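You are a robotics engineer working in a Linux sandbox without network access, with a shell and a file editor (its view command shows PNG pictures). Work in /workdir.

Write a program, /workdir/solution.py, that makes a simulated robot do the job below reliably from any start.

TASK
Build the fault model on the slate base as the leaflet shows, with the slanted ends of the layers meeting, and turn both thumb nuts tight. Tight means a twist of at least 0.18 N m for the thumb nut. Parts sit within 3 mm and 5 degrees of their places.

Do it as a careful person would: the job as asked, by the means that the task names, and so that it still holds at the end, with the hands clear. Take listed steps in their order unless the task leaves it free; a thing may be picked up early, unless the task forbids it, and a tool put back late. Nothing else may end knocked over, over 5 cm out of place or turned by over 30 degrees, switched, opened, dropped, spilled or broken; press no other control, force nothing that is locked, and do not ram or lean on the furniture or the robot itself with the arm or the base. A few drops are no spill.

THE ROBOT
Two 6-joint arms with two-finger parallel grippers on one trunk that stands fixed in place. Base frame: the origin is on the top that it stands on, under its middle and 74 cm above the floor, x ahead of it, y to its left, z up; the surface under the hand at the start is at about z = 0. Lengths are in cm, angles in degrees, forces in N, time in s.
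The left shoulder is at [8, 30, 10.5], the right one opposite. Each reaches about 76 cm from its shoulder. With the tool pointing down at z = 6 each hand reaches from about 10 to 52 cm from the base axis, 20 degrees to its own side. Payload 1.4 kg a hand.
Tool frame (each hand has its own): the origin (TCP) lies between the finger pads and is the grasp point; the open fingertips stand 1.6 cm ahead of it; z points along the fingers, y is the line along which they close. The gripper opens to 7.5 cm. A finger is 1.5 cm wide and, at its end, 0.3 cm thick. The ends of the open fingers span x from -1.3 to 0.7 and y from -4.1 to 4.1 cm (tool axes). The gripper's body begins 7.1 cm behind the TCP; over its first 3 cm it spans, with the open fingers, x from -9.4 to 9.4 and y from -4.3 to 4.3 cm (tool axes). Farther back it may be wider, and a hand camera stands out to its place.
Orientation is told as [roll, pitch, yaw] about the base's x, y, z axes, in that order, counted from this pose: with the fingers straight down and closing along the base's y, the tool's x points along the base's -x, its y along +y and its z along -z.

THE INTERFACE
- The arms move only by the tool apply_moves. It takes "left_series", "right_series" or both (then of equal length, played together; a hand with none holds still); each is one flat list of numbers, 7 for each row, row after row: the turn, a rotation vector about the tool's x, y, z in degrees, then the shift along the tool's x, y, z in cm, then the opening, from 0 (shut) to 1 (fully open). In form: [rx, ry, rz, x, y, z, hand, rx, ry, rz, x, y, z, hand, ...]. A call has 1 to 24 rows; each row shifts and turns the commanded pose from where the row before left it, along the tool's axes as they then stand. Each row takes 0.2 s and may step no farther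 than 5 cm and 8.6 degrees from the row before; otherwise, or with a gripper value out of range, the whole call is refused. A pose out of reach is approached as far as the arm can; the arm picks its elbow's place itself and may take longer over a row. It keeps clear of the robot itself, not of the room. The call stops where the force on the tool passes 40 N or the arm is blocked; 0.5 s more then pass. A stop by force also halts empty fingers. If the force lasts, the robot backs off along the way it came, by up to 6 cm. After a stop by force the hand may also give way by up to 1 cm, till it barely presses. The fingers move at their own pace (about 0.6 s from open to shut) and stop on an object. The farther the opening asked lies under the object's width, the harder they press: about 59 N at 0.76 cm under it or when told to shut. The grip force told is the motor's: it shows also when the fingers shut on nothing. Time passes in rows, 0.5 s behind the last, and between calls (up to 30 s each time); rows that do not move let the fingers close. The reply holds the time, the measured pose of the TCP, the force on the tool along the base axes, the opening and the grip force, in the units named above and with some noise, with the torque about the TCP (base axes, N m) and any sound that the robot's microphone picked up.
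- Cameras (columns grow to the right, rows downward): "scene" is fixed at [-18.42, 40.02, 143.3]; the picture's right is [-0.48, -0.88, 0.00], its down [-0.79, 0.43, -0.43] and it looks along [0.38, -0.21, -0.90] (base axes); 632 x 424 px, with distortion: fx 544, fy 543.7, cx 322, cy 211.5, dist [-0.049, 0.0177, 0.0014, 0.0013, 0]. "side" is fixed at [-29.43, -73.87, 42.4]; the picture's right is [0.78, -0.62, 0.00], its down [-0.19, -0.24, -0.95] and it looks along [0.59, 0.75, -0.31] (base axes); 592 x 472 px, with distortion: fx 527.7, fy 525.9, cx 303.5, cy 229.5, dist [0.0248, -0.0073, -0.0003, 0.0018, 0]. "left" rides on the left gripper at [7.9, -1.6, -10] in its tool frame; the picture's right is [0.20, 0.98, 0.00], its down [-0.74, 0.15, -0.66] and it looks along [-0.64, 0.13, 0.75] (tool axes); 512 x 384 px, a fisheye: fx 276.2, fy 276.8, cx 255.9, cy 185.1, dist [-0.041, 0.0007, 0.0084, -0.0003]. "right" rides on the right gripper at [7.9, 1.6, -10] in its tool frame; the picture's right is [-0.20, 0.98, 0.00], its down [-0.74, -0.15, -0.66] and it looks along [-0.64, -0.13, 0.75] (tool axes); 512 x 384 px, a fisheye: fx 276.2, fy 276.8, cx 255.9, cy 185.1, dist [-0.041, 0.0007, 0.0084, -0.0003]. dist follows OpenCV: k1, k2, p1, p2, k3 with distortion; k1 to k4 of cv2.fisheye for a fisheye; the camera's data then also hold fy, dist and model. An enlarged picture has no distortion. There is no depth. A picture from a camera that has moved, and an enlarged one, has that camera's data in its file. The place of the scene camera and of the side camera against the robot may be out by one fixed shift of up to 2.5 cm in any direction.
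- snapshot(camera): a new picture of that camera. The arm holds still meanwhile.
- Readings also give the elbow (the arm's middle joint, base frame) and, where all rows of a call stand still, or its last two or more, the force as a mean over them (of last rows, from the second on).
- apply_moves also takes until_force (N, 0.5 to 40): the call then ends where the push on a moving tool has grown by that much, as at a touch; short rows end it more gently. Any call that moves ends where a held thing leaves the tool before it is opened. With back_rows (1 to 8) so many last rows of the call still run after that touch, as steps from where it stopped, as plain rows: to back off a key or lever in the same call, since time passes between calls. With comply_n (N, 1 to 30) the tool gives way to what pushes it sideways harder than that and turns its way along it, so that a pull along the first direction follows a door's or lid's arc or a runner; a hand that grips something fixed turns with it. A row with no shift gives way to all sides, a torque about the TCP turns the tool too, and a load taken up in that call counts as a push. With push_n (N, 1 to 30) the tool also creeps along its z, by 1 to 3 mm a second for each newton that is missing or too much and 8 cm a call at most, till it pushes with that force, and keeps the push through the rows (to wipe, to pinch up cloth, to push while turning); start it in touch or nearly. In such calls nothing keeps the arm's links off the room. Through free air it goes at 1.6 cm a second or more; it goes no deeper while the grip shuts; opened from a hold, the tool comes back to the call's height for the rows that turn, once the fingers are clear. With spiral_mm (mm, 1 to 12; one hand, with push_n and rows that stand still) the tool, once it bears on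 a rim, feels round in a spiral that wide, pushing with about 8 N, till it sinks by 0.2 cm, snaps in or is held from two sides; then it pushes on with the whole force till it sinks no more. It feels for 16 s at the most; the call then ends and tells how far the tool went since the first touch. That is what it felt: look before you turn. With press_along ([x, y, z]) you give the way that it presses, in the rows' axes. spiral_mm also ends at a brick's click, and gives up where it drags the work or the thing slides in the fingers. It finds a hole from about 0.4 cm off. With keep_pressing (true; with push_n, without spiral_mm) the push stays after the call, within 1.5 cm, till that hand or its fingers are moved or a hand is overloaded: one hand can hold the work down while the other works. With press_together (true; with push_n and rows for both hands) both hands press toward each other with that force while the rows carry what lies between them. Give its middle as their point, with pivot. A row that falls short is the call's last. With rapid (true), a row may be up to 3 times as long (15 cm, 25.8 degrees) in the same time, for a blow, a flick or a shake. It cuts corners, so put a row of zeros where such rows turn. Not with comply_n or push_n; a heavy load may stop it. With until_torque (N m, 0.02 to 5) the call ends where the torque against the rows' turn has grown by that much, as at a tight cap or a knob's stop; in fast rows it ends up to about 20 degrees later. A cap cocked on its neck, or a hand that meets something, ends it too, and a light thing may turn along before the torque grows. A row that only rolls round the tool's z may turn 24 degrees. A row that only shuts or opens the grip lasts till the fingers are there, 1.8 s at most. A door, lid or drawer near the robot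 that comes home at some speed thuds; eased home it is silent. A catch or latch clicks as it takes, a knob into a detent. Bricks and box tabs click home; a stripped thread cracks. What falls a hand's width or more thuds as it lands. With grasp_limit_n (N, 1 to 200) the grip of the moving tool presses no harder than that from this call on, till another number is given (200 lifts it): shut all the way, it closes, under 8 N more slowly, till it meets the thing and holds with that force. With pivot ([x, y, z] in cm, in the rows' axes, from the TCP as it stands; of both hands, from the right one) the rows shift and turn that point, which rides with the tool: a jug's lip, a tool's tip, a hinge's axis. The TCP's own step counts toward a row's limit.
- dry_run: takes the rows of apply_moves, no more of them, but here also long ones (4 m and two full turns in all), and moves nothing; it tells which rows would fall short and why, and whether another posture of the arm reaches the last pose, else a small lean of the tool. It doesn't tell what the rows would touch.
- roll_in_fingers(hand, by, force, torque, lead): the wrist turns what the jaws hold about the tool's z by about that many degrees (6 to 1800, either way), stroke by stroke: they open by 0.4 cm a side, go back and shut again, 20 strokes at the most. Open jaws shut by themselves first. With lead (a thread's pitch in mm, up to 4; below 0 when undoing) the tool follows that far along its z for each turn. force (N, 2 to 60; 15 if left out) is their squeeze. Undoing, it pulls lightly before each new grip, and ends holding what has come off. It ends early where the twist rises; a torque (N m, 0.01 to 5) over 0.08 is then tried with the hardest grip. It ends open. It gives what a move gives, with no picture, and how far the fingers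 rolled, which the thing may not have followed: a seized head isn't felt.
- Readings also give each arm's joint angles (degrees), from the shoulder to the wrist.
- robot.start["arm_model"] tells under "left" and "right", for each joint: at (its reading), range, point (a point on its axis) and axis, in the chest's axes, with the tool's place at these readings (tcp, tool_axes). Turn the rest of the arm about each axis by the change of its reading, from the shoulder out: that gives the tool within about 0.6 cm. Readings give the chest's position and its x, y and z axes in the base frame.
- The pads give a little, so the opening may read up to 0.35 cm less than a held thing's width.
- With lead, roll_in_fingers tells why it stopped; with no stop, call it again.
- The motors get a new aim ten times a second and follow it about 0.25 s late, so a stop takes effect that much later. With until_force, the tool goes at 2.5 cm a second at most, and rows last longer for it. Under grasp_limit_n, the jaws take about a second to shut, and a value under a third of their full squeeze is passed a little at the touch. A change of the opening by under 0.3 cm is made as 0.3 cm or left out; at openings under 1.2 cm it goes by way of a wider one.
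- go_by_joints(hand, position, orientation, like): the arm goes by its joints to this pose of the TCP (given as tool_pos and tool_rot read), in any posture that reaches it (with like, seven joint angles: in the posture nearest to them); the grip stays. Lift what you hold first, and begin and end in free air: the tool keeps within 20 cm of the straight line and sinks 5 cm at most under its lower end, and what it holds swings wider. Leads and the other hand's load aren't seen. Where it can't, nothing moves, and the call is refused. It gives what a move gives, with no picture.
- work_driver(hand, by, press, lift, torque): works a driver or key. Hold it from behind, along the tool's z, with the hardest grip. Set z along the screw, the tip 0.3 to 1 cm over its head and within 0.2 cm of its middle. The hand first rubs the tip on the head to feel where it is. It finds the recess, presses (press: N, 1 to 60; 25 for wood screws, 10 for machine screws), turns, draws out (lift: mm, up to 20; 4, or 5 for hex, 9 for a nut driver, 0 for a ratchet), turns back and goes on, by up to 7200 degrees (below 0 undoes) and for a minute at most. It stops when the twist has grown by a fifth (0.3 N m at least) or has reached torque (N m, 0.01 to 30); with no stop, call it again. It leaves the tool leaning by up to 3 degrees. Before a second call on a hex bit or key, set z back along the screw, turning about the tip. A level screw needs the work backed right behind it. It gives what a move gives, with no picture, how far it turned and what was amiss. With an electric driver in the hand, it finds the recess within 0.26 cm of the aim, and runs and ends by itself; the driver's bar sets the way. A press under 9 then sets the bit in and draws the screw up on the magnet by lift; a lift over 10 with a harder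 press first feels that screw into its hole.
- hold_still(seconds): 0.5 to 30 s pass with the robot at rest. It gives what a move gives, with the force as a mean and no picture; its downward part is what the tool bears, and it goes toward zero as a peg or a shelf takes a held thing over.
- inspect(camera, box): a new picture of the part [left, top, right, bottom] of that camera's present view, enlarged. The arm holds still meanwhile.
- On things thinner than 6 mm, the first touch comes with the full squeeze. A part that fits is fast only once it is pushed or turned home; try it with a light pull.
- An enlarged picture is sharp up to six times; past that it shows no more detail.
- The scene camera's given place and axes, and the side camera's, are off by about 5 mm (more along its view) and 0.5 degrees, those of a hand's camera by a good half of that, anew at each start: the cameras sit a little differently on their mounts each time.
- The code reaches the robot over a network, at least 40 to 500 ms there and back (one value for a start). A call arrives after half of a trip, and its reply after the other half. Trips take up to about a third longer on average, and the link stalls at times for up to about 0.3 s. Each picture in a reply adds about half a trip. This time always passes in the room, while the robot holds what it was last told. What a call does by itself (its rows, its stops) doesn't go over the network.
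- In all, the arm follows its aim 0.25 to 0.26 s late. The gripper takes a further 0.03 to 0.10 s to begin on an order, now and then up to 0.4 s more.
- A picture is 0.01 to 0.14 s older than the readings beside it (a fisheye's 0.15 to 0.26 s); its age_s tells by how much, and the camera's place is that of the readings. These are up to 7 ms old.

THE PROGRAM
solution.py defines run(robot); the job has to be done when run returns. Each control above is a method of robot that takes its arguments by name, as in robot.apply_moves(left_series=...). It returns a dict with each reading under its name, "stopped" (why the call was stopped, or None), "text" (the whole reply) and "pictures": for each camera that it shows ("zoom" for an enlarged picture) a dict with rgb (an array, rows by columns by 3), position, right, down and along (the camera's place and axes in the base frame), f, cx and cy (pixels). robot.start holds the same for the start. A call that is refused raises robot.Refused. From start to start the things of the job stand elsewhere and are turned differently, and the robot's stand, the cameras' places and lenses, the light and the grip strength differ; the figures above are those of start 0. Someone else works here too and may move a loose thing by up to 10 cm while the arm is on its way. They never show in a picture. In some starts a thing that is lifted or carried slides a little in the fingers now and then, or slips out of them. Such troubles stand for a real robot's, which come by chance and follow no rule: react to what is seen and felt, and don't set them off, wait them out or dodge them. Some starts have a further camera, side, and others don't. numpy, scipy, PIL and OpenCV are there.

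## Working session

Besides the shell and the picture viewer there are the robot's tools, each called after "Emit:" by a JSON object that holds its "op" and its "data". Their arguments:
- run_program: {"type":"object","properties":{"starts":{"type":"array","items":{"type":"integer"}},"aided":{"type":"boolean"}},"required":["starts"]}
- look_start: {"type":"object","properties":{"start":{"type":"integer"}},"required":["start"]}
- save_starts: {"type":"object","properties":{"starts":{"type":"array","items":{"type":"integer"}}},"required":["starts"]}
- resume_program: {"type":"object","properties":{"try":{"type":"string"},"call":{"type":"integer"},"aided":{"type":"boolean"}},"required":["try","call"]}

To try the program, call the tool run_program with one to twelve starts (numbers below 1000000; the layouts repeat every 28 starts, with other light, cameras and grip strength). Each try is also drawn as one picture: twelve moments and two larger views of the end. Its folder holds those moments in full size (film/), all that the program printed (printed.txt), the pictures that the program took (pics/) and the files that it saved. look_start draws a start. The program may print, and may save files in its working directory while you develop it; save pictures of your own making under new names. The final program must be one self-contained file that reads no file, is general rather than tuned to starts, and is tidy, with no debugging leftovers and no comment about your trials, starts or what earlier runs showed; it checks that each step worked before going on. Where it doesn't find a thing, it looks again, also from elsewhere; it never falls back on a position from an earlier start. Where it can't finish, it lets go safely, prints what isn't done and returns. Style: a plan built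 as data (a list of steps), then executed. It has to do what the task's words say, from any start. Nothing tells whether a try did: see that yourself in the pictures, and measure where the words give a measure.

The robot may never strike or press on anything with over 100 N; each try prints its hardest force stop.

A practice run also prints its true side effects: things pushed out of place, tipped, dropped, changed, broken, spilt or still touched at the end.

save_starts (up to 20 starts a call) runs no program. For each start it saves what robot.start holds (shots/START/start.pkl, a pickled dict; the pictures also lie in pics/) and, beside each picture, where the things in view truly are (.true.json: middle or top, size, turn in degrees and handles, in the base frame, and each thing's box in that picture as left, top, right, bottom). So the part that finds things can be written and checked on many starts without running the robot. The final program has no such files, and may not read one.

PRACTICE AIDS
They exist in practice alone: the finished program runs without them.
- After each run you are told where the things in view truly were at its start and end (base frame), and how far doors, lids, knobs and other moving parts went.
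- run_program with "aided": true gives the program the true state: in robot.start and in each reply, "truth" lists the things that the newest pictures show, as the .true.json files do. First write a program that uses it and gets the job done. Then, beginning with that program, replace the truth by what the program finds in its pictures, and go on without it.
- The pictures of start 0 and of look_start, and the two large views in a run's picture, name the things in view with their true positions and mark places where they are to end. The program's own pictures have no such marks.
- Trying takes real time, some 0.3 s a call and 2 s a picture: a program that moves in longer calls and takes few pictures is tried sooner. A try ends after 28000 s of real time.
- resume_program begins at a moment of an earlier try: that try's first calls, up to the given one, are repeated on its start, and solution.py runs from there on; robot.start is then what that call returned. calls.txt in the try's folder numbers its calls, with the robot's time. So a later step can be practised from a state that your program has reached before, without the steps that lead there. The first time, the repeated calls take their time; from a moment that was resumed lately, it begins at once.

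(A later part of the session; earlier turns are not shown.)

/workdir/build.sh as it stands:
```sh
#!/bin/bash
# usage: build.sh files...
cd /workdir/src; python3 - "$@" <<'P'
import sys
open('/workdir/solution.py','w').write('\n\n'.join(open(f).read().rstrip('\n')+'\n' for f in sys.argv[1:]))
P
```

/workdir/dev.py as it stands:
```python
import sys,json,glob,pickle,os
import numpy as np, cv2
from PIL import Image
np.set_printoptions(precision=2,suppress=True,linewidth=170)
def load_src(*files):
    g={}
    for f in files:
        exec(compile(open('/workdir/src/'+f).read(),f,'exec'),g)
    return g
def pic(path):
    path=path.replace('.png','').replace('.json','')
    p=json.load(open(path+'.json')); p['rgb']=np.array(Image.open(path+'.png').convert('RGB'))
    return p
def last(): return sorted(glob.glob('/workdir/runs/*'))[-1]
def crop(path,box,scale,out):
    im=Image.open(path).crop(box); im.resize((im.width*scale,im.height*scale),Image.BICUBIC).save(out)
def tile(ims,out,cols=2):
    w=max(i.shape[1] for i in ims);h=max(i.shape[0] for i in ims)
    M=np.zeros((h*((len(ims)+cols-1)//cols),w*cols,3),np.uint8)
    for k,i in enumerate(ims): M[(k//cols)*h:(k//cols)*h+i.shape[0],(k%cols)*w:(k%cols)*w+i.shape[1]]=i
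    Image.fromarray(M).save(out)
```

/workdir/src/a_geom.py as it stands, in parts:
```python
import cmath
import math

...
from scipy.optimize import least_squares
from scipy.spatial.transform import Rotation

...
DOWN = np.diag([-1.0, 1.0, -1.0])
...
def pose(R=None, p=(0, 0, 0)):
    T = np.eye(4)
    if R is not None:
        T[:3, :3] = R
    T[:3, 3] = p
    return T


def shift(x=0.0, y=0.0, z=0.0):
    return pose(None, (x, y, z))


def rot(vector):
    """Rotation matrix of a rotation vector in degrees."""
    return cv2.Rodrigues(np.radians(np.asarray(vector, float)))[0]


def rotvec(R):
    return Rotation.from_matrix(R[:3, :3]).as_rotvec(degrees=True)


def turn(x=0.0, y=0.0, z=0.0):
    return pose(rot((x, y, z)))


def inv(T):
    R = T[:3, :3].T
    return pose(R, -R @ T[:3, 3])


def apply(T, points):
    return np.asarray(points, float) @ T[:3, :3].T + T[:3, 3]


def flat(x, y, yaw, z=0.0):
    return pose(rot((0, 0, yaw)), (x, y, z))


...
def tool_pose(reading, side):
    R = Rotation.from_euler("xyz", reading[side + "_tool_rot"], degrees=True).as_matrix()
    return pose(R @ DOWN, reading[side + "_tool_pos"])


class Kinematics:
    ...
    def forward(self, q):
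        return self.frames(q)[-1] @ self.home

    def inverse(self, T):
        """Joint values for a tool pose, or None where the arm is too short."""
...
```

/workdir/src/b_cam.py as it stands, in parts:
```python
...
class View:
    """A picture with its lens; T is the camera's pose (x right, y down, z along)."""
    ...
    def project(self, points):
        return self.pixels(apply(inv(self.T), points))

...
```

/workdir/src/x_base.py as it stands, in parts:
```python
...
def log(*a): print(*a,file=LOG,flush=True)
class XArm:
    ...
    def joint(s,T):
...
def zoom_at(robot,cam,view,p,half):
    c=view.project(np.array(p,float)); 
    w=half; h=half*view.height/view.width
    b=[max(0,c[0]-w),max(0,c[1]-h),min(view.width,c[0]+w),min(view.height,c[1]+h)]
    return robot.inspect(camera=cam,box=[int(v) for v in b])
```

View /tmp/a.png

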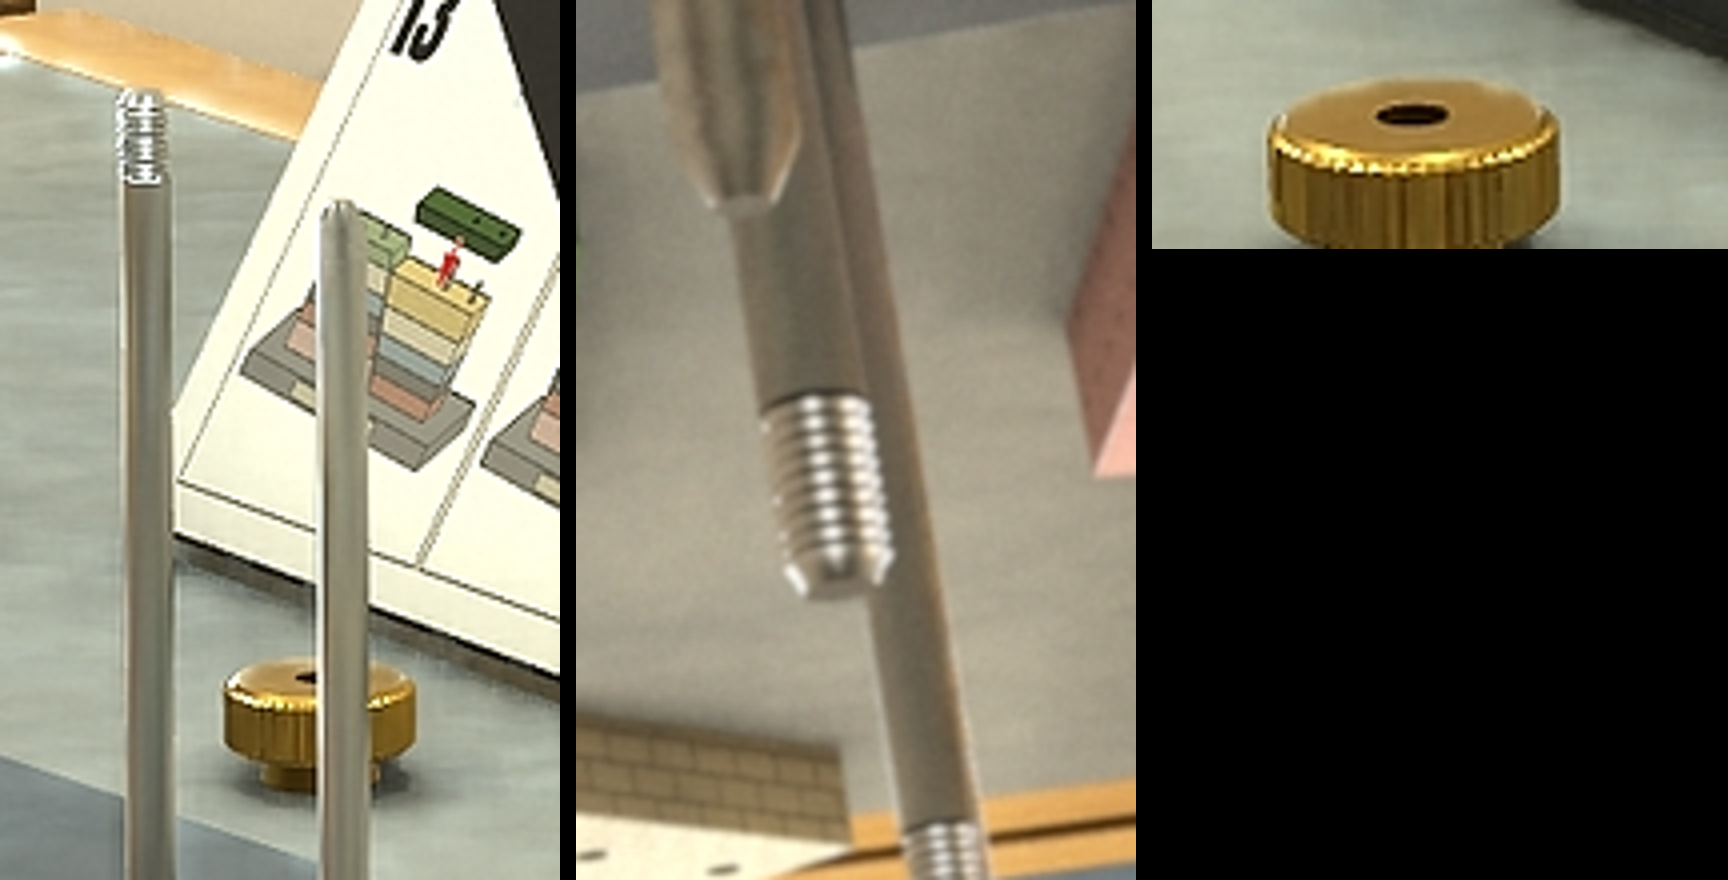

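```bash
cd /workdir; cat > src/c_shapes.py <<'E'
# ---------------------------------------------------------------- the kit
# The base's frame lies on the table under its middle, x along the rods, the label toward -y.
# A layer's frame lies on its underside at the inner hole, x toward its square end.

SLATE = (27.0, 12.0, 2.0)
INNER_ROD, OUTER_ROD = 5.2, 9.0
INNER_TOP, OUTER_TOP = 13.4, 12.6
ROD_RADIUS = 0.3
WIDTH = 4.6
SQUARE_END = 5.3
HOLE_RADIUS = 0.36
SLANT = math.tan(math.radians(25))
FAULT_GAP = 0.08
THICKNESS = {"pink": 2.4, "red": 1.6, "black": 1.3, "blue": 1.6, "cream": 2.0, "yellow": 2.4, "green": 1.3}
STACKS = {-1: ("pink", "red", "black", "blue", "cream", "green"),
          1: ("red", "black", "blue", "cream", "yellow", "green")}
MODEL_TOP = SLATE[2] + sum(THICKNESS[colour] for colour in STACKS[1])
NUT_RADIUS, NUT_BOSS, NUT_HEIGHT = 1.3, 0.5, 1.45


class Solid:
    """The convex hull of some points."""

    def __init__(self, corners):
        self.corners = np.array(corners, float)
        self.planes = np.unique(np.round(ConvexHull(self.corners).equations, 5) + 0.0, axis=0)

    def height(self, points):
        """How far points lie outside the nearest face; below zero inside."""
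        return (points @ self.planes[:, :3].T + self.planes[:, 3]).max(-1)

    def hides(self, eye, points, grow=0.0):
        start = self.planes[:, :3] @ eye + self.planes[:, 3] - grow
        slope = (points - eye) @ self.planes[:, :3].T
        slope = np.where(np.abs(slope) < 1e-9, 1e-9, slope)
        t = -start / slope
        enter = np.where(slope < 0, t, 0).max(1)
        return enter < np.where(slope > 0, t, 1).min(1)

    def edges(self):
        on = np.abs(self.corners @ self.planes[:, :3].T + self.planes[:, 3]) < 1e-3
        pairs = itertools.combinations(range(len(self.corners)), 2)
        return [(self.corners[i], self.corners[j], self.planes[on[i] & on[j]])
                for i, j in pairs if (on[i] & on[j]).sum() == 2]


def box(x, y, z):
    return Solid(list(itertools.product(x, y, z)))


def line_marks(a, b, step, weight=1.0):
    """Rows of point, direction and weight along a straight edge."""
    a, b = np.asarray(a, float), np.asarray(b, float)
    length = np.linalg.norm(b - a)
    n = max(1, int(length / step))
    t = (np.arange(n)[:, None] + 0.75) / (n + 0.5)
    return np.hstack([a + t * (b - a), np.tile(np.r_[(b - a) / length, weight], (n, 1))])


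def arc_marks(centre, radius, n, weight=1.0, middle=0.0, span=2 * np.pi):
    a = middle + span * ((np.arange(n) + 0.5) / n - 0.5)
    c, s, o = np.cos(a), np.sin(a), np.zeros(n)
    return np.c_[centre[0] + radius * c, centre[1] + radius * s, centre[2] + o, -s, c, o, o + weight]


def flank_marks(eye, x, lower, upper, step, weight=1.0):
    """Both outlines of an upright cone or cylinder; lower and upper are (radius, height)."""
    toward = math.atan2(eye[1], eye[0] - x)
    half = math.acos(min(0.9, lower[0] / max(math.hypot(eye[1], eye[0] - x), 1e-6)))
    return [line_marks(*[(x + r * math.cos(a), r * math.sin(a), z) for r, z in (lower, upper)], step, weight)
            for a in (toward - half, toward + half)]


class Block:
    """A flat-faced thing that is seen by its edges."""

    def __init__(self, solid):
        self.solid = solid
        self.edges = solid.edges()

    def outline(self, eye, step):
        marks = []
        for a, b, planes in self.edges:
            facing = (planes[:, :3] @ eye + planes[:, 3]) / np.linalg.norm(eye - (a + b) / 2)
            if facing.max() > 0.04:
                marks.append(line_marks(a, b, step, 0.6 if facing.min() > 0.04 else 1.0))
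        return marks


class Layer(Block):
    """One stratum; side is -1 for the leaflet's left block and 1 for its right one."""

    def __init__(self, side, level):
        self.side, self.level, self.colour = side, level, STACKS[side][level]
        self.name = "%s %s layer" % ("left" if side < 0 else "right", self.colour)
        self.top = THICKNESS[self.colour]
        self.floor = SLATE[2] + sum(THICKNESS[colour] for colour in STACKS[side][:level])
        middle = (SLATE[2] + MODEL_TOP) / 2
        ends = [FAULT_GAP - INNER_ROD + side * SLANT * (middle - self.floor - z) for z in (0, self.top)]
        profile = [(ends[0], 0), (ends[1], self.top), (SQUARE_END, self.top), (SQUARE_END, 0)]
        super().__init__(Solid([(x, y, z) for x, z in profile for y in (-WIDTH / 2, WIDTH / 2)]))
        self.ends = ends
        self.middle = np.array([(min(ends) + SQUARE_END) / 2, 0, self.top / 2])
        self.seat = flat(side * INNER_ROD, 0, 0 if side > 0 else 180, self.floor)

    def holes(self, eye):
        z = self.top if eye[2] > self.top else 0.0
        return [arc_marks((x, 0, z), HOLE_RADIUS, 10, 0.7) for x in (0, OUTER_ROD - INNER_ROD)]

    def marks(self, eye, step):
        return np.vstack(self.outline(eye, step) + self.holes(eye))


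class Base(Block):
    """The slate with its four rods."""

    name, colour = "slate base", "slate"
    top = SLATE[2]
    middle = np.array([0, 0, SLATE[2] / 2])

    def __init__(self):
        super().__init__(box((-SLATE[0] / 2, SLATE[0] / 2), (-SLATE[1] / 2, SLATE[1] / 2), (0, SLATE[2])))

    def rods(self, eye, step):
        marks = []
        for x, top, cone, tip in ((INNER_ROD, INNER_TOP, 0.2, 0.19), (OUTER_ROD, OUTER_TOP, 0.45, 0.13)):
            for side in (-1, 1):
                marks += flank_marks(eye, side * x, (ROD_RADIUS, SLATE[2]), (ROD_RADIUS, top - cone), step, 0.5)
                away = math.atan2(-eye[1], side * x - eye[0])
                marks.append(arc_marks((side * x, 0, top), tip, 3, 1.0, away, 2.4))
                marks.append(arc_marks((side * x, 0, SLATE[2]), ROD_RADIUS, 3, 0.7, away + np.pi, 2.4))
        return marks

    def marks(self, eye, step):
        return np.vstack(self.outline(eye, step) + self.rods(eye, step))
E
sed -i 's/^import math$/import itertools\nimport math/; s/^from scipy.spatial.transform import Rotation/from scipy.spatial import ConvexHull\nfrom scipy.spatial.transform import Rotation/' src/a_geom.py
cat > src/d_fit.py <<'E'
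# ---------------------------------------------------------------- fitting outlines to pictures


def nudge(d):
    """The pose of a small turn (degrees) and shift."""
    return pose(rot(d[:3]), d[3:])


def offset(A, B):
    D = inv(A) @ B
    return np.r_[rotvec(D), D[:3, 3]]


def tones(view):
    if not hasattr(view, "tones"):
        view.tones = np.log(view.rgb.astype(np.float32) + 30)
    return view.tones


def sample(image, pixels):
    pixels = np.asarray(pixels, np.float32)
    return cv2.remap(image, pixels[..., 0], pixels[..., 1], cv2.INTER_LINEAR, borderMode=cv2.BORDER_REPLICATE)


def in_picture(view, pixels, border=3):
    x, y = pixels[..., 0], pixels[..., 1]
    inside = (x > border) & (y > border) & (x < view.width - 1 - border) & (y < view.height - 1 - border)
    if view.model == "fisheye":
        inside &= np.hypot(x - view.width / 2, y - view.height / 2) < 0.53 * view.width
    return inside


def visible_marks(view, shape, T, blockers, spacing):
    """Marks on the edges of a shape at pose T (camera frame) that no blocker hides."""
    eye = inv(T)[:3, 3]
    step = spacing * np.linalg.norm(eye - shape.middle) / view.f[0]
    marks = shape.marks(eye, step)
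    points = apply(T, marks[:, :3])
    keep = in_picture(view, view.pixels(points)) & (points[:, 2] > 1)
    for solid, at, grow in blockers:
        back = inv(at)
        keep &= ~solid.hides(back[:3, 3], apply(back, points), grow)
    return marks[keep]


def marks_in_view(view, marks, T):
    pixels = view.pixels(apply(T, marks[:, :3]))
    along = view.pixels(apply(T, marks[:, :3] + 0.02 * marks[:, 3:6])) - pixels
    along /= np.maximum(np.linalg.norm(along, axis=1, keepdims=True), 1e-9)
    return pixels, along, along[:, ::-1] * (1, -1)


def find_steps(view, pixels, along, normal, reach, blur):
    """The steps in colour across each mark: their distances from it and their weights."""
    pad = int(4 * blur) + 2
    s = np.arange(-reach - pad, reach + pad + 0.1, 0.5)
    grid = pixels[:, None] + s[None, :, None] * normal[:, None]
    profile = np.mean([sample(tones(view), grid + t * blur * along[:, None]) for t in (-1.5, -0.5, 0.5, 1.5)], 0)
    sharp, broad = (np.linalg.norm(ndimage.gaussian_filter1d(profile, k * blur, axis=1, order=1), axis=2) * blur * n
                    for k, n in ((1.2, 5.0), (4.0, 10.0)))
    left, mid, right = sharp[:, :-2], sharp[:, 1:-1], sharp[:, 2:]
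    peak = (mid > left) & (mid >= right) & (np.abs(s[1:-1]) <= reach)
    where = s[1:-1] + 0.25 * (left - right) / np.minimum(left - 2 * mid + right, -1e-6)
    power = np.sqrt(mid * np.minimum(broad[:, 1:-1], 2 * mid)) * peak
    best = np.argsort(-power, axis=1)[:, :5]
    power = np.take_along_axis(power, best, 1)
    return np.take_along_axis(where, best, 1) * (power > 0), power ** 2 / (power ** 2 + 0.12 ** 2)


class Fit:
    """A pose in the camera's frame, what the picture tells about it, and the share of edges found."""

    def __init__(self, T, information, score, count):
        self.T, self.information, self.score, self.count = T, information, score, count

    def spread(self, point, loose=(30, 30, 30, 10, 10, 10)):
        """The standard error, along the shape's axes, of one of its points."""
        J = np.c_[np.cross(np.eye(3), point).T * np.pi / 180, np.eye(3)]
        return np.sqrt(np.diag(J @ np.linalg.inv(self.information + np.diag(np.array(loose) ** -2.0)) @ J.T))


def fit_edges(view, shape, T, loose, reach=8.0, blockers=(), blur=1.0, prior=None):
    """Move a shape from pose T (camera frame) till its edges lie on those in the picture.

    loose gives the leeway about the prior pose: degrees about, then cm along the shape's axes.
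    """
    prior = T if prior is None else prior
    stiff = np.diag(np.array(loose, float) ** -2)
    fine = 0.8 * blur
    widths = [max(fine, w) for w in (reach / 1.5, reach / 2.5, reach / 4.5)] + [1.3 * fine, fine]
    for stage, width in enumerate(widths):
        marks = visible_marks(view, shape, T, blockers, 5 * blur)
        if len(marks) < 8:
            return Fit(T, np.zeros((6, 6)), 0.0, 0)
        pixels, along, normal = marks_in_view(view, marks, T)
        where, weight = find_steps(view, pixels, along, normal, max(reach if stage == 0 else 2.5 * width, 3), blur)
        J = np.stack([((view.pixels(apply(T @ nudge(d), marks[:, :3])) - pixels) * normal).sum(1) / 0.01
                      for d in 0.01 * np.eye(6)], 1)
        away, d = offset(prior, T), np.zeros(6)
        for _ in range(5):
            miss = where - (J @ d)[:, None]
            pull = weight * np.exp(-0.5 * (miss / width) ** 2)
            total = pull.sum(1)
            w = marks[:, 6] * total / (total + 0.3) / width ** 2
            information = J.T @ (J * w[:, None])
            aim = (pull * miss).sum(1) / np.maximum(total, 1e-9)
            d += np.linalg.solve(information + stiff, J.T @ (w * aim) - stiff @ (away + d))
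        T = T @ nudge(d)
    found = (weight * np.exp(-0.5 * ((where - (J @ d)[:, None]) / (1.5 * fine)) ** 2)).max(1)
    fit = Fit(T, information, float(np.average(found, weights=marks[:, 6])), len(marks))
    fit.marks, fit.found = marks, found
    return fit


def edge_scores(view, marks, T, moves, blur):
    """How well the marks lie on edges for each move (camera frame) of the shape at pose T."""
    key = "tensor %.1f" % blur
    if not hasattr(view, key):
        smooth = cv2.GaussianBlur(tones(view), (0, 0), blur)
        gx, gy = (cv2.Sobel(smooth, cv2.CV_32F, *d) * (0.3 * blur) for d in ((1, 0), (0, 1)))
        setattr(view, key, np.dstack([(gx * gx).sum(2), (gx * gy).sum(2), (gy * gy).sum(2)]))
    normal = marks_in_view(view, marks, T)[2]
    points = np.einsum("kij,nj->kni", moves[:, :3, :3], apply(T, marks[:, :3])) + moves[:, None, :3, 3]
    pixels = view.pixels(points)
    g = sample(getattr(view, key), pixels)
    nx, ny = normal.T
    across = g[..., 0] * nx * nx + 2 * g[..., 1] * nx * ny + g[..., 2] * ny * ny
    across = np.maximum(0, 3 * across - 2 * (g[..., 0] + g[..., 2]))
    return np.average(across / (across + 0.15 ** 2) * in_picture(view, pixels), axis=1, weights=marks[:, 6])


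def search_edges(view, shape, T, span, swivel=0.0, blockers=(), blur=1.0, count=3):
    """The best few poses of a shape within span pixels and swivel degrees (about its z) of pose T."""
    pitch = 2.0 * blur
    shifts = np.arange(-span, span + 0.1, pitch)
    centre = apply(T, shape.middle)
    right = np.cross((0, 1, 0), centre)
    right /= np.linalg.norm(right)
    down = np.cross(centre, right) / np.linalg.norm(centre)
    grid = np.stack(np.meshgrid(shifts, shifts, indexing="ij"), -1).reshape(-1, 2) / view.f[0]
    moves = np.tile(np.eye(4), (len(grid), 1, 1))
    moves[:, :3, :3] = Rotation.from_rotvec(grid[:, :1] * down + grid[:, 1:] * right).as_matrix()
    poses = [T @ shift(*shape.middle) @ turn(z=a) @ shift(*-shape.middle)
             for a in np.linspace(-swivel, swivel, 1 + 2 * int(np.ceil(swivel / 3.0)))]
    scores = np.zeros((len(poses), len(shifts), len(shifts)))
    for k, P in enumerate(poses):
        marks = visible_marks(view, shape, P, blockers, 8 * blur)
        if len(marks) >= 8:
            scores[k] = edge_scores(view, marks, P, moves, 1.6 * blur).reshape(scores.shape[1:])
    peaks = (scores * (scores == ndimage.maximum_filter(scores, 5))).ravel()
    return [moves[i % len(moves)] @ poses[i // len(moves)] for i in np.argsort(-peaks)[:count]]
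E
cat >> dev.py <<'E'
def draw(view,fits,scale=1):
    im=cv2.resize(view.rgb,None,fx=scale,fy=scale,interpolation=cv2.INTER_CUBIC)
    for f in fits:
        if not f.count: continue
        px=view.pixels(f.marks[:,:3]@f.T[:3,:3].T+f.T[:3,3])
        for p,s in zip(px,f.found):
            cv2.circle(im,tuple(int(round(v*16)) for v in ((p+0.5)*scale-0.5)),16,(0,255,0) if s>0.4 else (255,0,0),-1,cv2.LINE_AA,4)
    return im
def truth_parts(g,things):
    """[(shape, world pose)] from a truth list"""
    out=[]
    L=[g['Layer'](s,k) for s in(-1,1) for k in range(6)]
    for t in things:
        if t['name']=='slate base': out.append((g['Base'](),g['flat'](*t['centre'][:2],t['yaw'])))
        elif t['name'].endswith(' layer'):
            l=min([l for l in L if l.colour==t['name'].split()[0]],key=lambda l:abs(g['SQUARE_END']-min(l.ends)-t['size'][0]))
            out.append((l,g['flat'](*t['centre'][:2],t['yaw']+(180 if l.side<0 else 0),t['centre'][2])@g['shift'](*-l.middle)))
    return out
def truth(s):
    th={}
    for f in glob.glob(f'/workdir/shots/{s}/pics/*.true.json'):
        for t in json.load(open(f))['things']: th[(t['name'],tuple(t['centre']))]=t
    return list(th.values())
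E
cat > /tmp/m.py <<'E'
import sys,time; sys.path.insert(0,'/workdir')
from dev import *
g=load_src('a_geom.py','b_cam.py','c_shapes.py','d_fit.py'); globals().update(g)
ims=[]
for s,n in((1,'004_start1/pics/007_zoom'),(1,'004_start1/pics/008_zoom'),(1,'004_start1/pics/009_zoom'),(19,'006_start19/pics/013_zoom'),(19,'006_start19/pics/028_zoom'),(19,'006_start19/pics/024_right')):
    v=View(pic('/workdir/runs/'+n)); fits=[]
    for sh,W in truth_parts(g,truth(s)):
        T=inv(v.T)@W
        if not in_picture(v,v.project(apply(W,sh.middle)),20): continue
        t=time.time()
        b=1 if v.model else 1.3
        c=search_edges(v,sh,T,30 if v.model else 70,3,blur=1.5 if v.model else 3)
        f=max((fit_edges(v,sh,P,(1,1,5,2,2,2),10,blur=b) for P in c),key=lambda f:f.score); fits.append(f)
        print(n[-9:],sh.name,'%.2f'%f.score,f.count,offset(T,f.T),f.spread(sh.middle),'%.2fs'%(time.time()-t))
    ims.append(draw(v,fits))
tile(ims,'/tmp/a.png',3)
E
python3 /tmp/m.py
```

```text
/007_zoom left black layer 0.96 94 [-0.15  0.22 -0.3  -0.86 -0.2   0.32] [0.17 0.22 0.49] 0.10s
/007_zoom right cream layer 0.88 155 [-0.16  0.11 -0.05 -0.22 -0.8   0.88] [0.15 0.07 0.29] 0.06s
/007_zoom right green layer 0.92 153 [ 0.09 -0.94 -0.26  0.79  0.33  0.57] [0.07 0.14 0.33] 0.06s
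/008_zoom left pink layer 0.92 202 [ 0.02  0.31  0.24 -0.96 -0.38  1.19] [0.01 0.03 0.16] 0.10s
/009_zoom right yellow layer 0.93 218 [ 0.04 -0.21 -0.56  0.46 -1.02  1.34] [0.02 0.04 0.12] 0.11s
/013_zoom slate base 0.90 499 [-0.17  0.1   0.03  0.26 -0.68  2.02] [0.01 0.01 0.06] 0.20s
/028_zoom slate base 0.80 656 [-0.23  0.03  0.6  -2.26  0.18 -0.21] [0.11 0.08 0.04] 0.25s
/028_zoom left black layer 0.89 138 [-0.24 -0.18 -0.66 -1.8  -0.1  -0.3 ] [0.92 0.66 0.24] 0.06s
/028_zoom right red layer 0.50 143 [ 1.75  3.49 -2.33  2.08  0.88  3.45] [0.52 0.41 0.24] 0.06s
/028_zoom right black layer 0.88 118 [-0.29  0.4   3.28 -1.49  0.32 -0.23] [0.35 0.87 0.19] 0.06s
/028_zoom right green layer 0.85 159 [ 0.07 -0.11 -0.03 -2.1  -0.45 -0.4 ] [0.97 0.35 0.24] 0.07s
024_right slate base 0.71 337 [ 2.44  2.66 -2.64 -1.19  1.32  0.53] [0.02 0.01 0.02] 0.15s
024_right left pink layer 0.75 75 [-0.29 -2.91 -2.91  1.51 -2.21  1.48] [0.62 0.15 0.23] 0.05s
024_right left black layer 0.65 62 [ 1.31  1.76 -2.9  -1.37  3.39  2.43] [1.9  0.8  0.62] 0.04s
024_right left cream layer 0.58 50 [-2.11 -2.31 -0.02 -3.23 -1.01  3.97] [2.06 2.06 0.68] 0.04s
024_right right red layer 0.89 88 [ 1.49  2.01 -2.28 -1.89  1.36 -0.54] [0.21 0.08 0.15] 0.05s
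024_right right black layer 0.67 50 [3.74 2.26 2.73 2.67 1.72 4.42] [1.51 2.04 0.64] 0.04s
024_right right cream layer 0.37 65 [-2.66  5.97  7.59 -1.93 -3.87  7.04] [1.46 0.26 0.42] 0.04s
024_right right green layer 0.61 58 [ 0.55  0.33 -1.84 -1.04  2.2   0.87] [0.82 0.04 0.26] 0.04s
```

View /tmp/a.png

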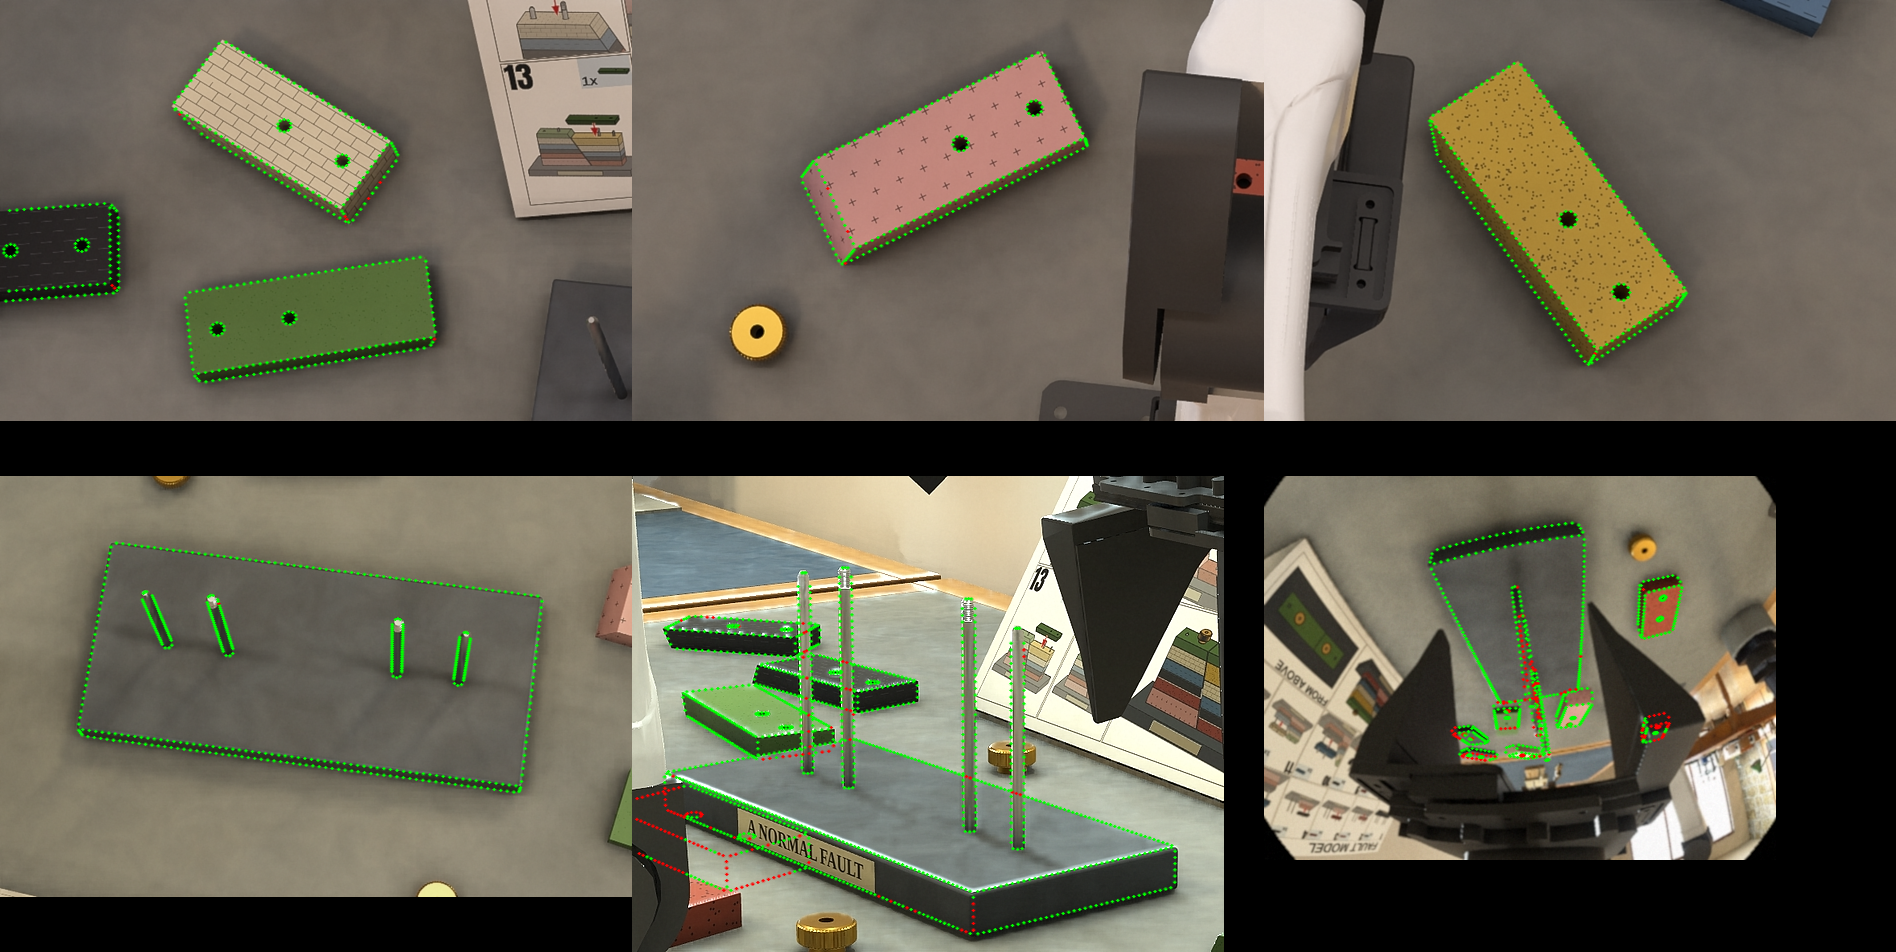

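```bash
cd /workdir; cat > /tmp/m.py <<'E'
import sys,time; sys.path.insert(0,'/workdir')
from dev import *
g=load_src('a_geom.py','b_cam.py','c_shapes.py','d_fit.py'); globals().update(g)
ims=[]
def grid(v,T,y,sc=2,plane='xz'):
    im=cv2.resize(np.clip(v.rgb.astype(float)*1.6,0,255).astype(np.uint8),None,fx=sc,fy=sc,interpolation=cv2.INTER_CUBIC)
    for x in range(-12,11,2):
        for z in range(-18,3,2):
            p=v.project(apply(T,(x,y,z) if plane=='xz' else (y,x,z)))*sc
            cv2.circle(im,tuple(int(a) for a in p),4 if (x==0 or z==0) else 2,(255,0,0) if x%10==0 or z%10==0 else (255,255,0),-1)
    return im
T=pose(DOWN,(48,20,30))@turn(y=-90)@turn(z=90)
B=inv(nudge(np.r_[0,0,0,0,0,0.]))
v=View(pic('/workdir/runs/006_start19/pics/004_zoom'))
# correct the scene camera with the slate
v2=View(pic('/workdir/runs/006_start19/pics/013_zoom')); W=flat(36.8,-3.1,-85); T0=inv(v2.T)@W
f=fit_edges(v2,Base(),search_edges(v2,Base(),T0,70,3,blur=3)[0],(1,1,5,2,2,2),10,blur=1.3)
C=W@inv(f.T)
v.T=C; ims.append(grid(v,shift(z=-1)@T,0)[:760,200:1100])
v=View(pic('/workdir/runs/006_start19/pics/006_zoom')); v.T=C; ims.append(grid(v,shift(z=-1)@T@turn(z=-90),-6,plane='yz')[:760,200:1100])
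tile(ims,'/tmp/a.png',2)
E
python3 /tmp/m.py
```

```text
(no output)
```

View /tmp/a.png

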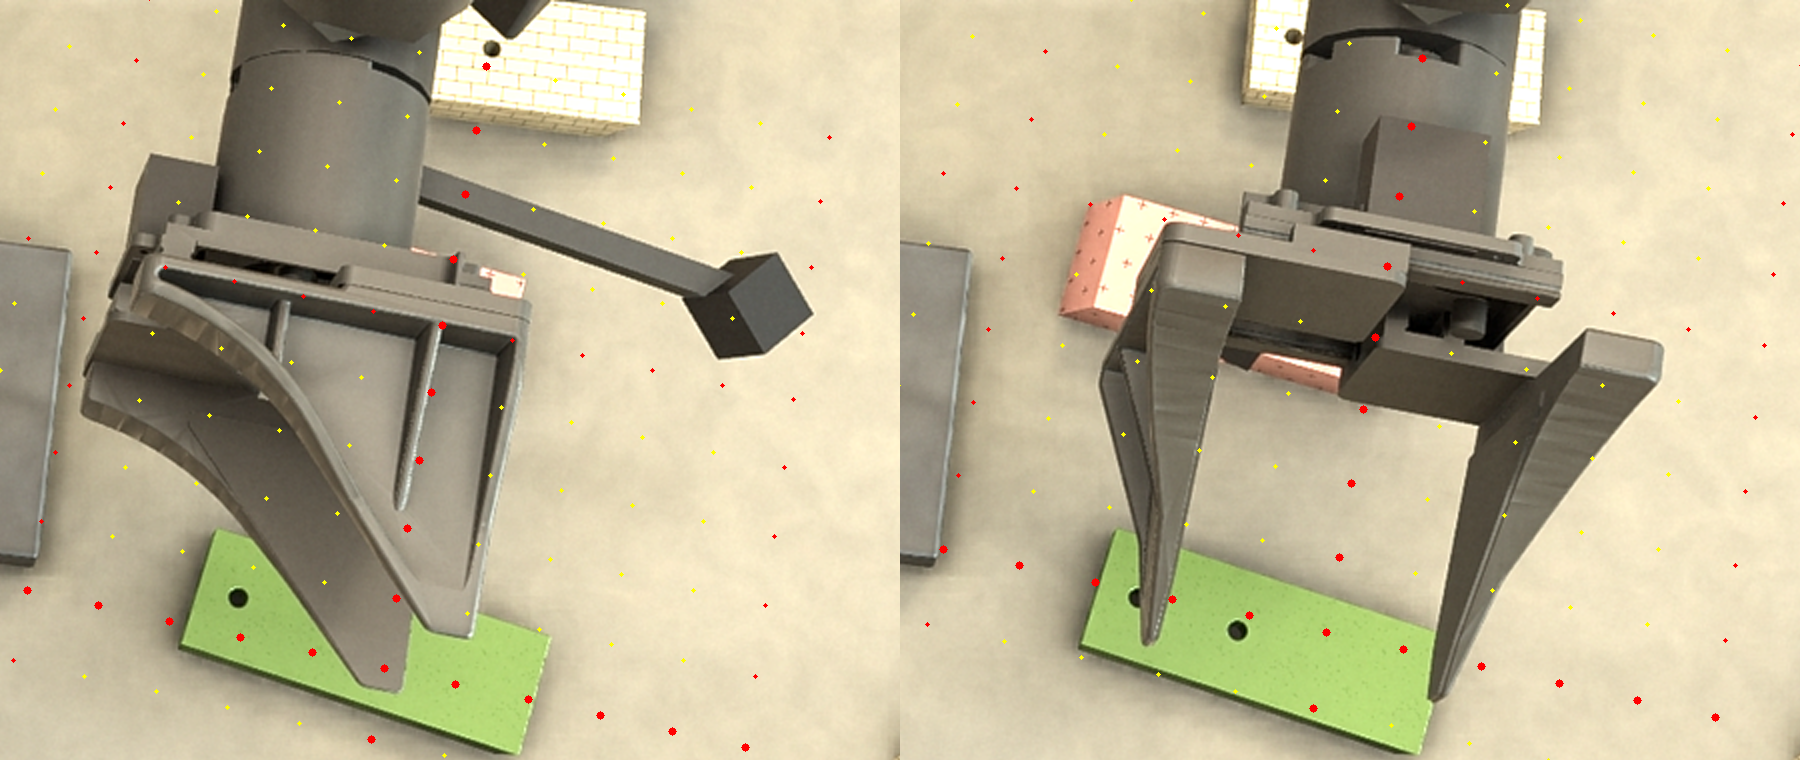

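```bash
cd /workdir; cat > src/e_room.py <<'E'
# ---------------------------------------------------------------- the robot's shape

FULL_OPENING = 7.5
CAMERA = np.array([7.9, 1.6, -10.0])


def chain(a, b, n):
    return np.linspace(np.array(a, float), np.array(b, float), n)


def hand_balls(opening):
    """Balls (x, y, z, radius) in the tool's frame that cover the fingers, body, motor and camera."""
    y = opening / 2
    finger = np.vstack([chain((0.2, y + 0.2, 1.3, 0.3), (0.0, y + 1.1, -6.0, 1.3), 7),
                        chain((-0.5, y + 0.2, 1.3, 0.3), (-4.0, y + 0.9, -5.0, 1.3), 6),
                        chain((-6.3, y + 1.0, -6.4, 1.3), (-8.5, y + 1.0, -6.8, 1.3), 2)])
    body = [(x, v, -8.1, 1.4) for x in np.linspace(-8.4, -0.3, 5) for v in (-3.2, -1.1, 1.1, 3.2)]
    rest = [(-4.4, 0, -11.5, 3.3), (-4.4, 0, -15, 3.6), (-8, 0, -10.5, 2), (8.3, 1.6, -10.6, 1.8),
            (8.3, -1.6, -10.6, 1.8)]
    return np.vstack([finger, finger * (1, -1, 1, 1), body, rest, chain((0, 0, -12, 1.2), (6, 0, -11.2, 1.6), 4)])


def link_balls(kin, q):
    """Balls along the upper arm, forearm and wrist."""
    frames = kin.frames(q)
    shoulder, elbow, bend, wrist = (apply(frames[i], kin.points[i]) for i in range(1, 5))
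    knuckle = apply(frames[2], kin.points[2] + (6, 0, 6))
    return np.vstack([chain((*shoulder, 5.5), (*elbow, 5.5), 5), chain((*knuckle, 5), (*bend, 4.5), 5),
                      [(*wrist, 5.5)]])


def moved(T, balls):
    return np.c_[apply(T, balls[:, :3]), balls[:, 3]]


LEAFLET = (42.0, 19.3, 26.5)
LEAFLET_SOLID = Solid([(x, y, z) for x in (-21, 21) for y, z in ((-9.7, 0), (9.7, 0), (0, 26.5), (9.7, 26.5))])
RODS_SOLID = box((-OUTER_ROD - 0.4, OUTER_ROD + 0.4), (-0.4, 0.4), (0, INNER_TOP))
E
cat > src/x_exp3.py <<'E'
def run(robot):
    rng=np.random.default_rng(1)
    arms={s:XArm(robot,s) for s in('left','right')}
    th=robot.start['truth']
    get=lambda n:[flat(*t['centre'][:2],t['yaw']) for t in th if t['name']==n][0]
    B,LF=get('slate base'),get('leaflet')
    obst=[(Base().solid,B),(RODS_SOLID,B),(LEAFLET_SOLID,LF),(box((-12,4),(-6,6),(0,90)),np.eye(4))]
    def clear(a,q):
        b=np.vstack([moved(a.K.forward(q),hand_balls(7.5)),link_balls(a.K,q)[3:]])
        c=min((s.height(apply(inv(T),b[:,:3]))-b[:,3]).min() for s,T in obst)
        return min(c,(b[:,2]-b[:,3]).min()-2.4)
    data=[]
    park={'left':pose(rot((0,0,60))@DOWN,(18,52,14)),'right':pose(rot((0,0,-60))@DOWN,(18,-52,14))}
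    for s in arms: arms[s].joint(park[s]@shift(z=-2)@turn(y=-10))
    sc=View(robot.snapshot(camera='scene')['pictures']['scene'])
    zooms=[]
    for t in th:
        if t['name']=='leaflet': continue
        try: zooms.append((t,zoom_at(robot,'scene',sc,t['centre'],90 if 'base' in t['name'] else 50)['pictures']['zoom']))
        except robot.Refused as e: log(e)
    for s,a in arms.items():
        n=0
        for _ in range(200000):
            if n>=40: break
            q=np.array([rng.uniform(-80,80),rng.uniform(-30,70),rng.uniform(-55,50),rng.uniform(-70,-4),rng.uniform(-40,40),rng.uniform(-110,110)])
            T=a.K.forward(q)
            if not(5<T[2,3]<24) or T[2,2]>-0.7 or T[0,3]<12 or abs(T[1,3])>50: continue
            C=apply(T,(7.9,0,-10)); al=T[:3,:3]@np.array([-0.35,0,0.94]); d=B[:3,3]-C
            if np.linalg.norm(d)>42 or d@al/np.linalg.norm(d)<0.88: continue
            q0=a.K.inverse(a.cmd)
            if min(clear(a,q0+(q-q0)*t) for t in np.linspace(0,1,15))<2.5: continue
            a.joint(T); r=robot.hold_still(seconds=0.5)
            p=robot.snapshot(camera=s)['pictures'][s]
            data.append((s,{k:v for k,v in r.items() if k not in('pictures','truth')},p)); n+=1
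        q0=a.K.inverse(a.cmd); q=a.K.inverse(park[s])
        up=q0.copy(); up[1]-=15; up[2]-=15; up[3]-=10
        a.joint(a.K.forward(up)); q[1:]=up[1:]; a.joint(a.K.forward(q))
    pickle.dump((data,zooms,{k:v for k,v in robot.start.items() if k!='pictures'}),open('cal.pkl','wb'))
E
./build.sh a_geom.py b_cam.py c_shapes.py d_fit.py e_room.py x_base.py x_exp3.py
```

```text
(no output)
```

Emit:
{"op": "run_program", "data": {"starts": [19,15], "aided": true}}

```text
start 19: the program ran to its end; ended at 304 s after 262 calls; force stops 0; side effects: none; picture: runs/007_start19/film.png
truly, at the start (base frame, cm): slate base middle [36.8, -3.1, 6.7], turned -85.0 degrees; pink layer middle [29.1, 20.2, 1.2], turned -94.0 degrees; red layer middle [18.9, -45.5, 0.8], turned -103.0 degrees; black layer middle [50.5, 29.8, 0.7], turned 99.0 degrees; blue layer middle [23.3, -32.1, 0.8], turned -163.0 degrees; cream layer middle [40.3, 48.1, 1.0], turned -48.0 degrees; green layer middle [42.7, -27.9, 0.7], turned 113.0 degrees; red layer middle [21.2, -5.8, 0.8], turned -76.0 degrees; black layer middle [52.1, 45.6, 0.7], turned -52.0 degrees; blue layer middle [57.0, -33.6, 0.8], turned -113.0 degrees; cream layer middle [18.2, 24.4, 1.0], turned -85.0 degrees; yellow layer middle [40.1, -41.2, 1.2], turned -75.0 degrees; green layer middle [41.8, 23.3, 0.7], turned -96.0 degrees; thumb nut middle [25.9, -14.8, 0.7], turned -174.0 degrees; thumb nut middle [49.3, 7.4, 0.7], turned -7.0 degrees; leaflet middle [63.7, -0.4, 13.3], turned -90.0 degrees
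truly, at the end (base frame, cm): slate base middle [36.8, -3.1, 6.7], turned -85.0 degrees; pink layer middle [29.1, 20.2, 1.2], turned -94.0 degrees; red layer middle [18.9, -45.5, 0.8], turned -103.0 degrees; black layer middle [50.5, 29.8, 0.7], turned 99.0 degrees; blue layer middle [23.3, -32.1, 0.8], turned -163.0 degrees; cream layer middle [40.3, 48.1, 1.0], turned -48.0 degrees; green layer middle [42.7, -27.9, 0.7], turned 113.0 degrees; red layer middle [21.2, -5.8, 0.8], turned -76.0 degrees; black layer middle [52.1, 45.6, 0.7], turned -52.0 degrees; blue layer middle [57.0, -33.6, 0.8], turned -113.0 degrees; cream layer middle [18.2, 24.4, 1.0], turned -85.0 degrees; yellow layer middle [40.1, -41.2, 1.2], turned -75.0 degrees; green layer middle [41.8, 23.3, 0.7], turned -96.0 degrees; thumb nut middle [25.9, -14.8, 0.7], turned -174.0 degrees; thumb nut middle [49.3, 7.4, 0.7], turned -7.0 degrees

start 15: the program ran to its end; ended at 364 s after 264 calls; force stops 0; side effects: none; picture: runs/007_start15/film.png
truly, at the start (base frame, cm): slate base middle [34.9, 5.8, 6.7], turned -86.0 degrees; pink layer middle [18.3, 8.2, 1.2], turned -106.0 degrees; red layer middle [23.6, -34.9, 0.8], turned 62.0 degrees; black layer middle [36.2, 56.3, 0.7], turned 41.0 degrees; blue layer middle [15.8, -19.6, 0.8], turned -74.0 degrees; cream layer middle [43.7, 26.5, 1.0], turned 169.0 degrees; green layer middle [46.0, -31.2, 0.7], turned 10.0 degrees; red layer middle [35.6, -14.4, 0.8], turned 178.0 degrees; black layer middle [7.4, 10.8, 0.7], turned 176.0 degrees; blue layer middle [35.7, -23.3, 0.8], turned -2.0 degrees; cream layer middle [33.0, 30.4, 1.0], turned 86.0 degrees; yellow layer middle [53.2, -19.5, 1.2], turned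 -14.0 degrees; green layer middle [24.3, 44.8, 0.7], turned -103.0 degrees; thumb nut middle [26.3, 27.2, 0.7], turned 23.0 degrees; thumb nut middle [15.5, -3.9, 0.7], turned 95.0 degrees; leaflet middle [62.3, 8.8, 13.3], turned -89.0 degrees
truly, at the end (base frame, cm): slate base middle [34.9, 5.8, 6.7], turned -86.0 degrees; pink layer middle [18.3, 8.2, 1.2], turned -106.0 degrees; red layer middle [23.6, -34.9, 0.8], turned 62.0 degrees; black layer middle [36.2, 56.3, 0.7], turned 41.0 degrees; blue layer middle [15.8, -19.6, 0.8], turned -74.0 degrees; cream layer middle [43.7, 26.5, 1.0], turned 169.0 degrees; green layer middle [46.0, -31.2, 0.7], turned 10.0 degrees; red layer middle [35.6, -14.4, 0.8], turned 178.0 degrees; black layer middle [7.4, 10.8, 0.7], turned 176.0 degrees; blue layer middle [35.7, -23.3, 0.8], turned -2.0 degrees; cream layer middle [33.0, 30.4, 1.0], turned 86.0 degrees; yellow layer middle [53.2, -19.5, 1.2], turned -14.0 degrees; green layer middle [24.3, 44.8, 0.7], turned -103.0 degrees; thumb nut middle [26.3, 27.2, 0.7], turned 23.0 degrees; thumb nut middle [15.5, -3.9, 0.7], turned 95.0 degrees; plaster spine middle [28.5, 85.3, 3.0], turned -86.0 degrees
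```

```bash
cd /workdir; for D in $(ls -d runs/* | tail -2); do ls -la $D/*.pkl; cat $D/log.txt; done; df -h . | tail -1
```

```text
-rw-r--r-- 1 agent agent 59352616 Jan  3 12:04 runs/007_start15/cal.pkl
-rw-r--r-- 1 agent agent 59352797 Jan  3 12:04 runs/007_start19/cal.pkl
/dev/vda        252G  1.7G   80G   3% /
```

```bash
cd /workdir; cat > /tmp/m.py <<'E'
import sys,time; sys.path.insert(0,'/workdir')
from dev import *
g=load_src('a_geom.py','b_cam.py','c_shapes.py','d_fit.py','e_room.py'); globals().update(g)
def gripper_blockers(side,opening,Tc):
    y=opening/2
    out=[]
    for s in(-1,1):
        out.append((Solid([(x,s*(y+t),z) for x,z,th in((0.6,1.6,0.3),(-0.7,1.6,0.3),(0.9,-7,2.3),(-9.4,-7,2.3)) for t in(0,th)]),Tc,0.4))
    out.append((box((-9.4,0.9),(-4.5,4.5),(-20,-6.6)),Tc,0.4))
    return out
for run in ('007_start19','007_start15'):
    data,zooms,st=pickle.load(open(f'/workdir/runs/{run}/cal.pkl','rb'))
    W=[w for sh,w in truth_parts(g,st['truth']) if sh.name=='slate base'][0]
    base=Base(); res=[]; ims=[]
    for s,r,p in data:
        v=View(p); T=inv(v.T)@W
        bl=gripper_blockers(s,7.5,inv(v.T)@tool_pose(r,s))
        c=search_edges(v,base,T,36,6,bl,blur=1.5,count=4)
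        f=max((fit_edges(v,base,P,(4,4,4,2,2,2),12,bl) for P in c),key=lambda f:f.score)
        f=fit_edges(v,base,f.T,(9,9,9,5,5,5),4,bl)
        res.append((s,r,v.T,f.T,f.information,f.score,f.count))
        ims.append(draw(v,[f]))
    print(np.array([x[5] for x in res]))
    pickle.dump((res,W,st),open(f'/tmp/{run}.pkl','wb'))
    tile([ims[i] for i in np.argsort([x[5] for x in res])[::7]],f'/tmp/{run}.png',4)
E
python3 /tmp/m.py
```

```text
[0.85 0.81 0.79 0.87 0.72 0.82 0.83 0.75 0.84 0.84 0.8  0.84 0.86 0.87 0.77 0.8  0.86 0.88 0.83 0.85 0.87 0.87 0.87 0.84 0.8  0.87 0.86 0.79 0.82 0.85 0.81 0.81 0.83
 0.81 0.84 0.81 0.84 0.84 0.84 0.85 0.79 0.82 0.78 0.79 0.79 0.72 0.8  0.78 0.84 0.8  0.79 0.73 0.73 0.81 0.8  0.79 0.82 0.76 0.8  0.74 0.79 0.84 0.79 0.78 0.8  0.78
 0.76 0.76 0.8  0.84 0.83 0.66 0.76 0.79 0.78 0.81 0.77 0.82 0.79 0.69]
[0.8  0.78 0.83 0.78 0.82 0.81 0.9  0.83 0.79 0.81 0.8  0.83 0.77 0.83 0.81 0.81 0.9  0.81 0.82 0.8  0.86 0.84 0.79 0.8  0.85 0.77 0.87 0.85 0.81 0.8  0.82 0.88 0.85
 0.88 0.78 0.85 0.77 0.79 0.82 0.83 0.78 0.8  0.88 0.84 0.82 0.85 0.91 0.84 0.7  0.84 0.83 0.86 0.86 0.81 0.82 0.75 0.8  0.86 0.82 0.82 0.85 0.83 0.79 0.82 0.87 0.86
 0.82 0.84 0.89 0.85 0.78 0.81 0.88 0.85 0.84 0.84 0.79 0.78 0.82 0.81]
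```

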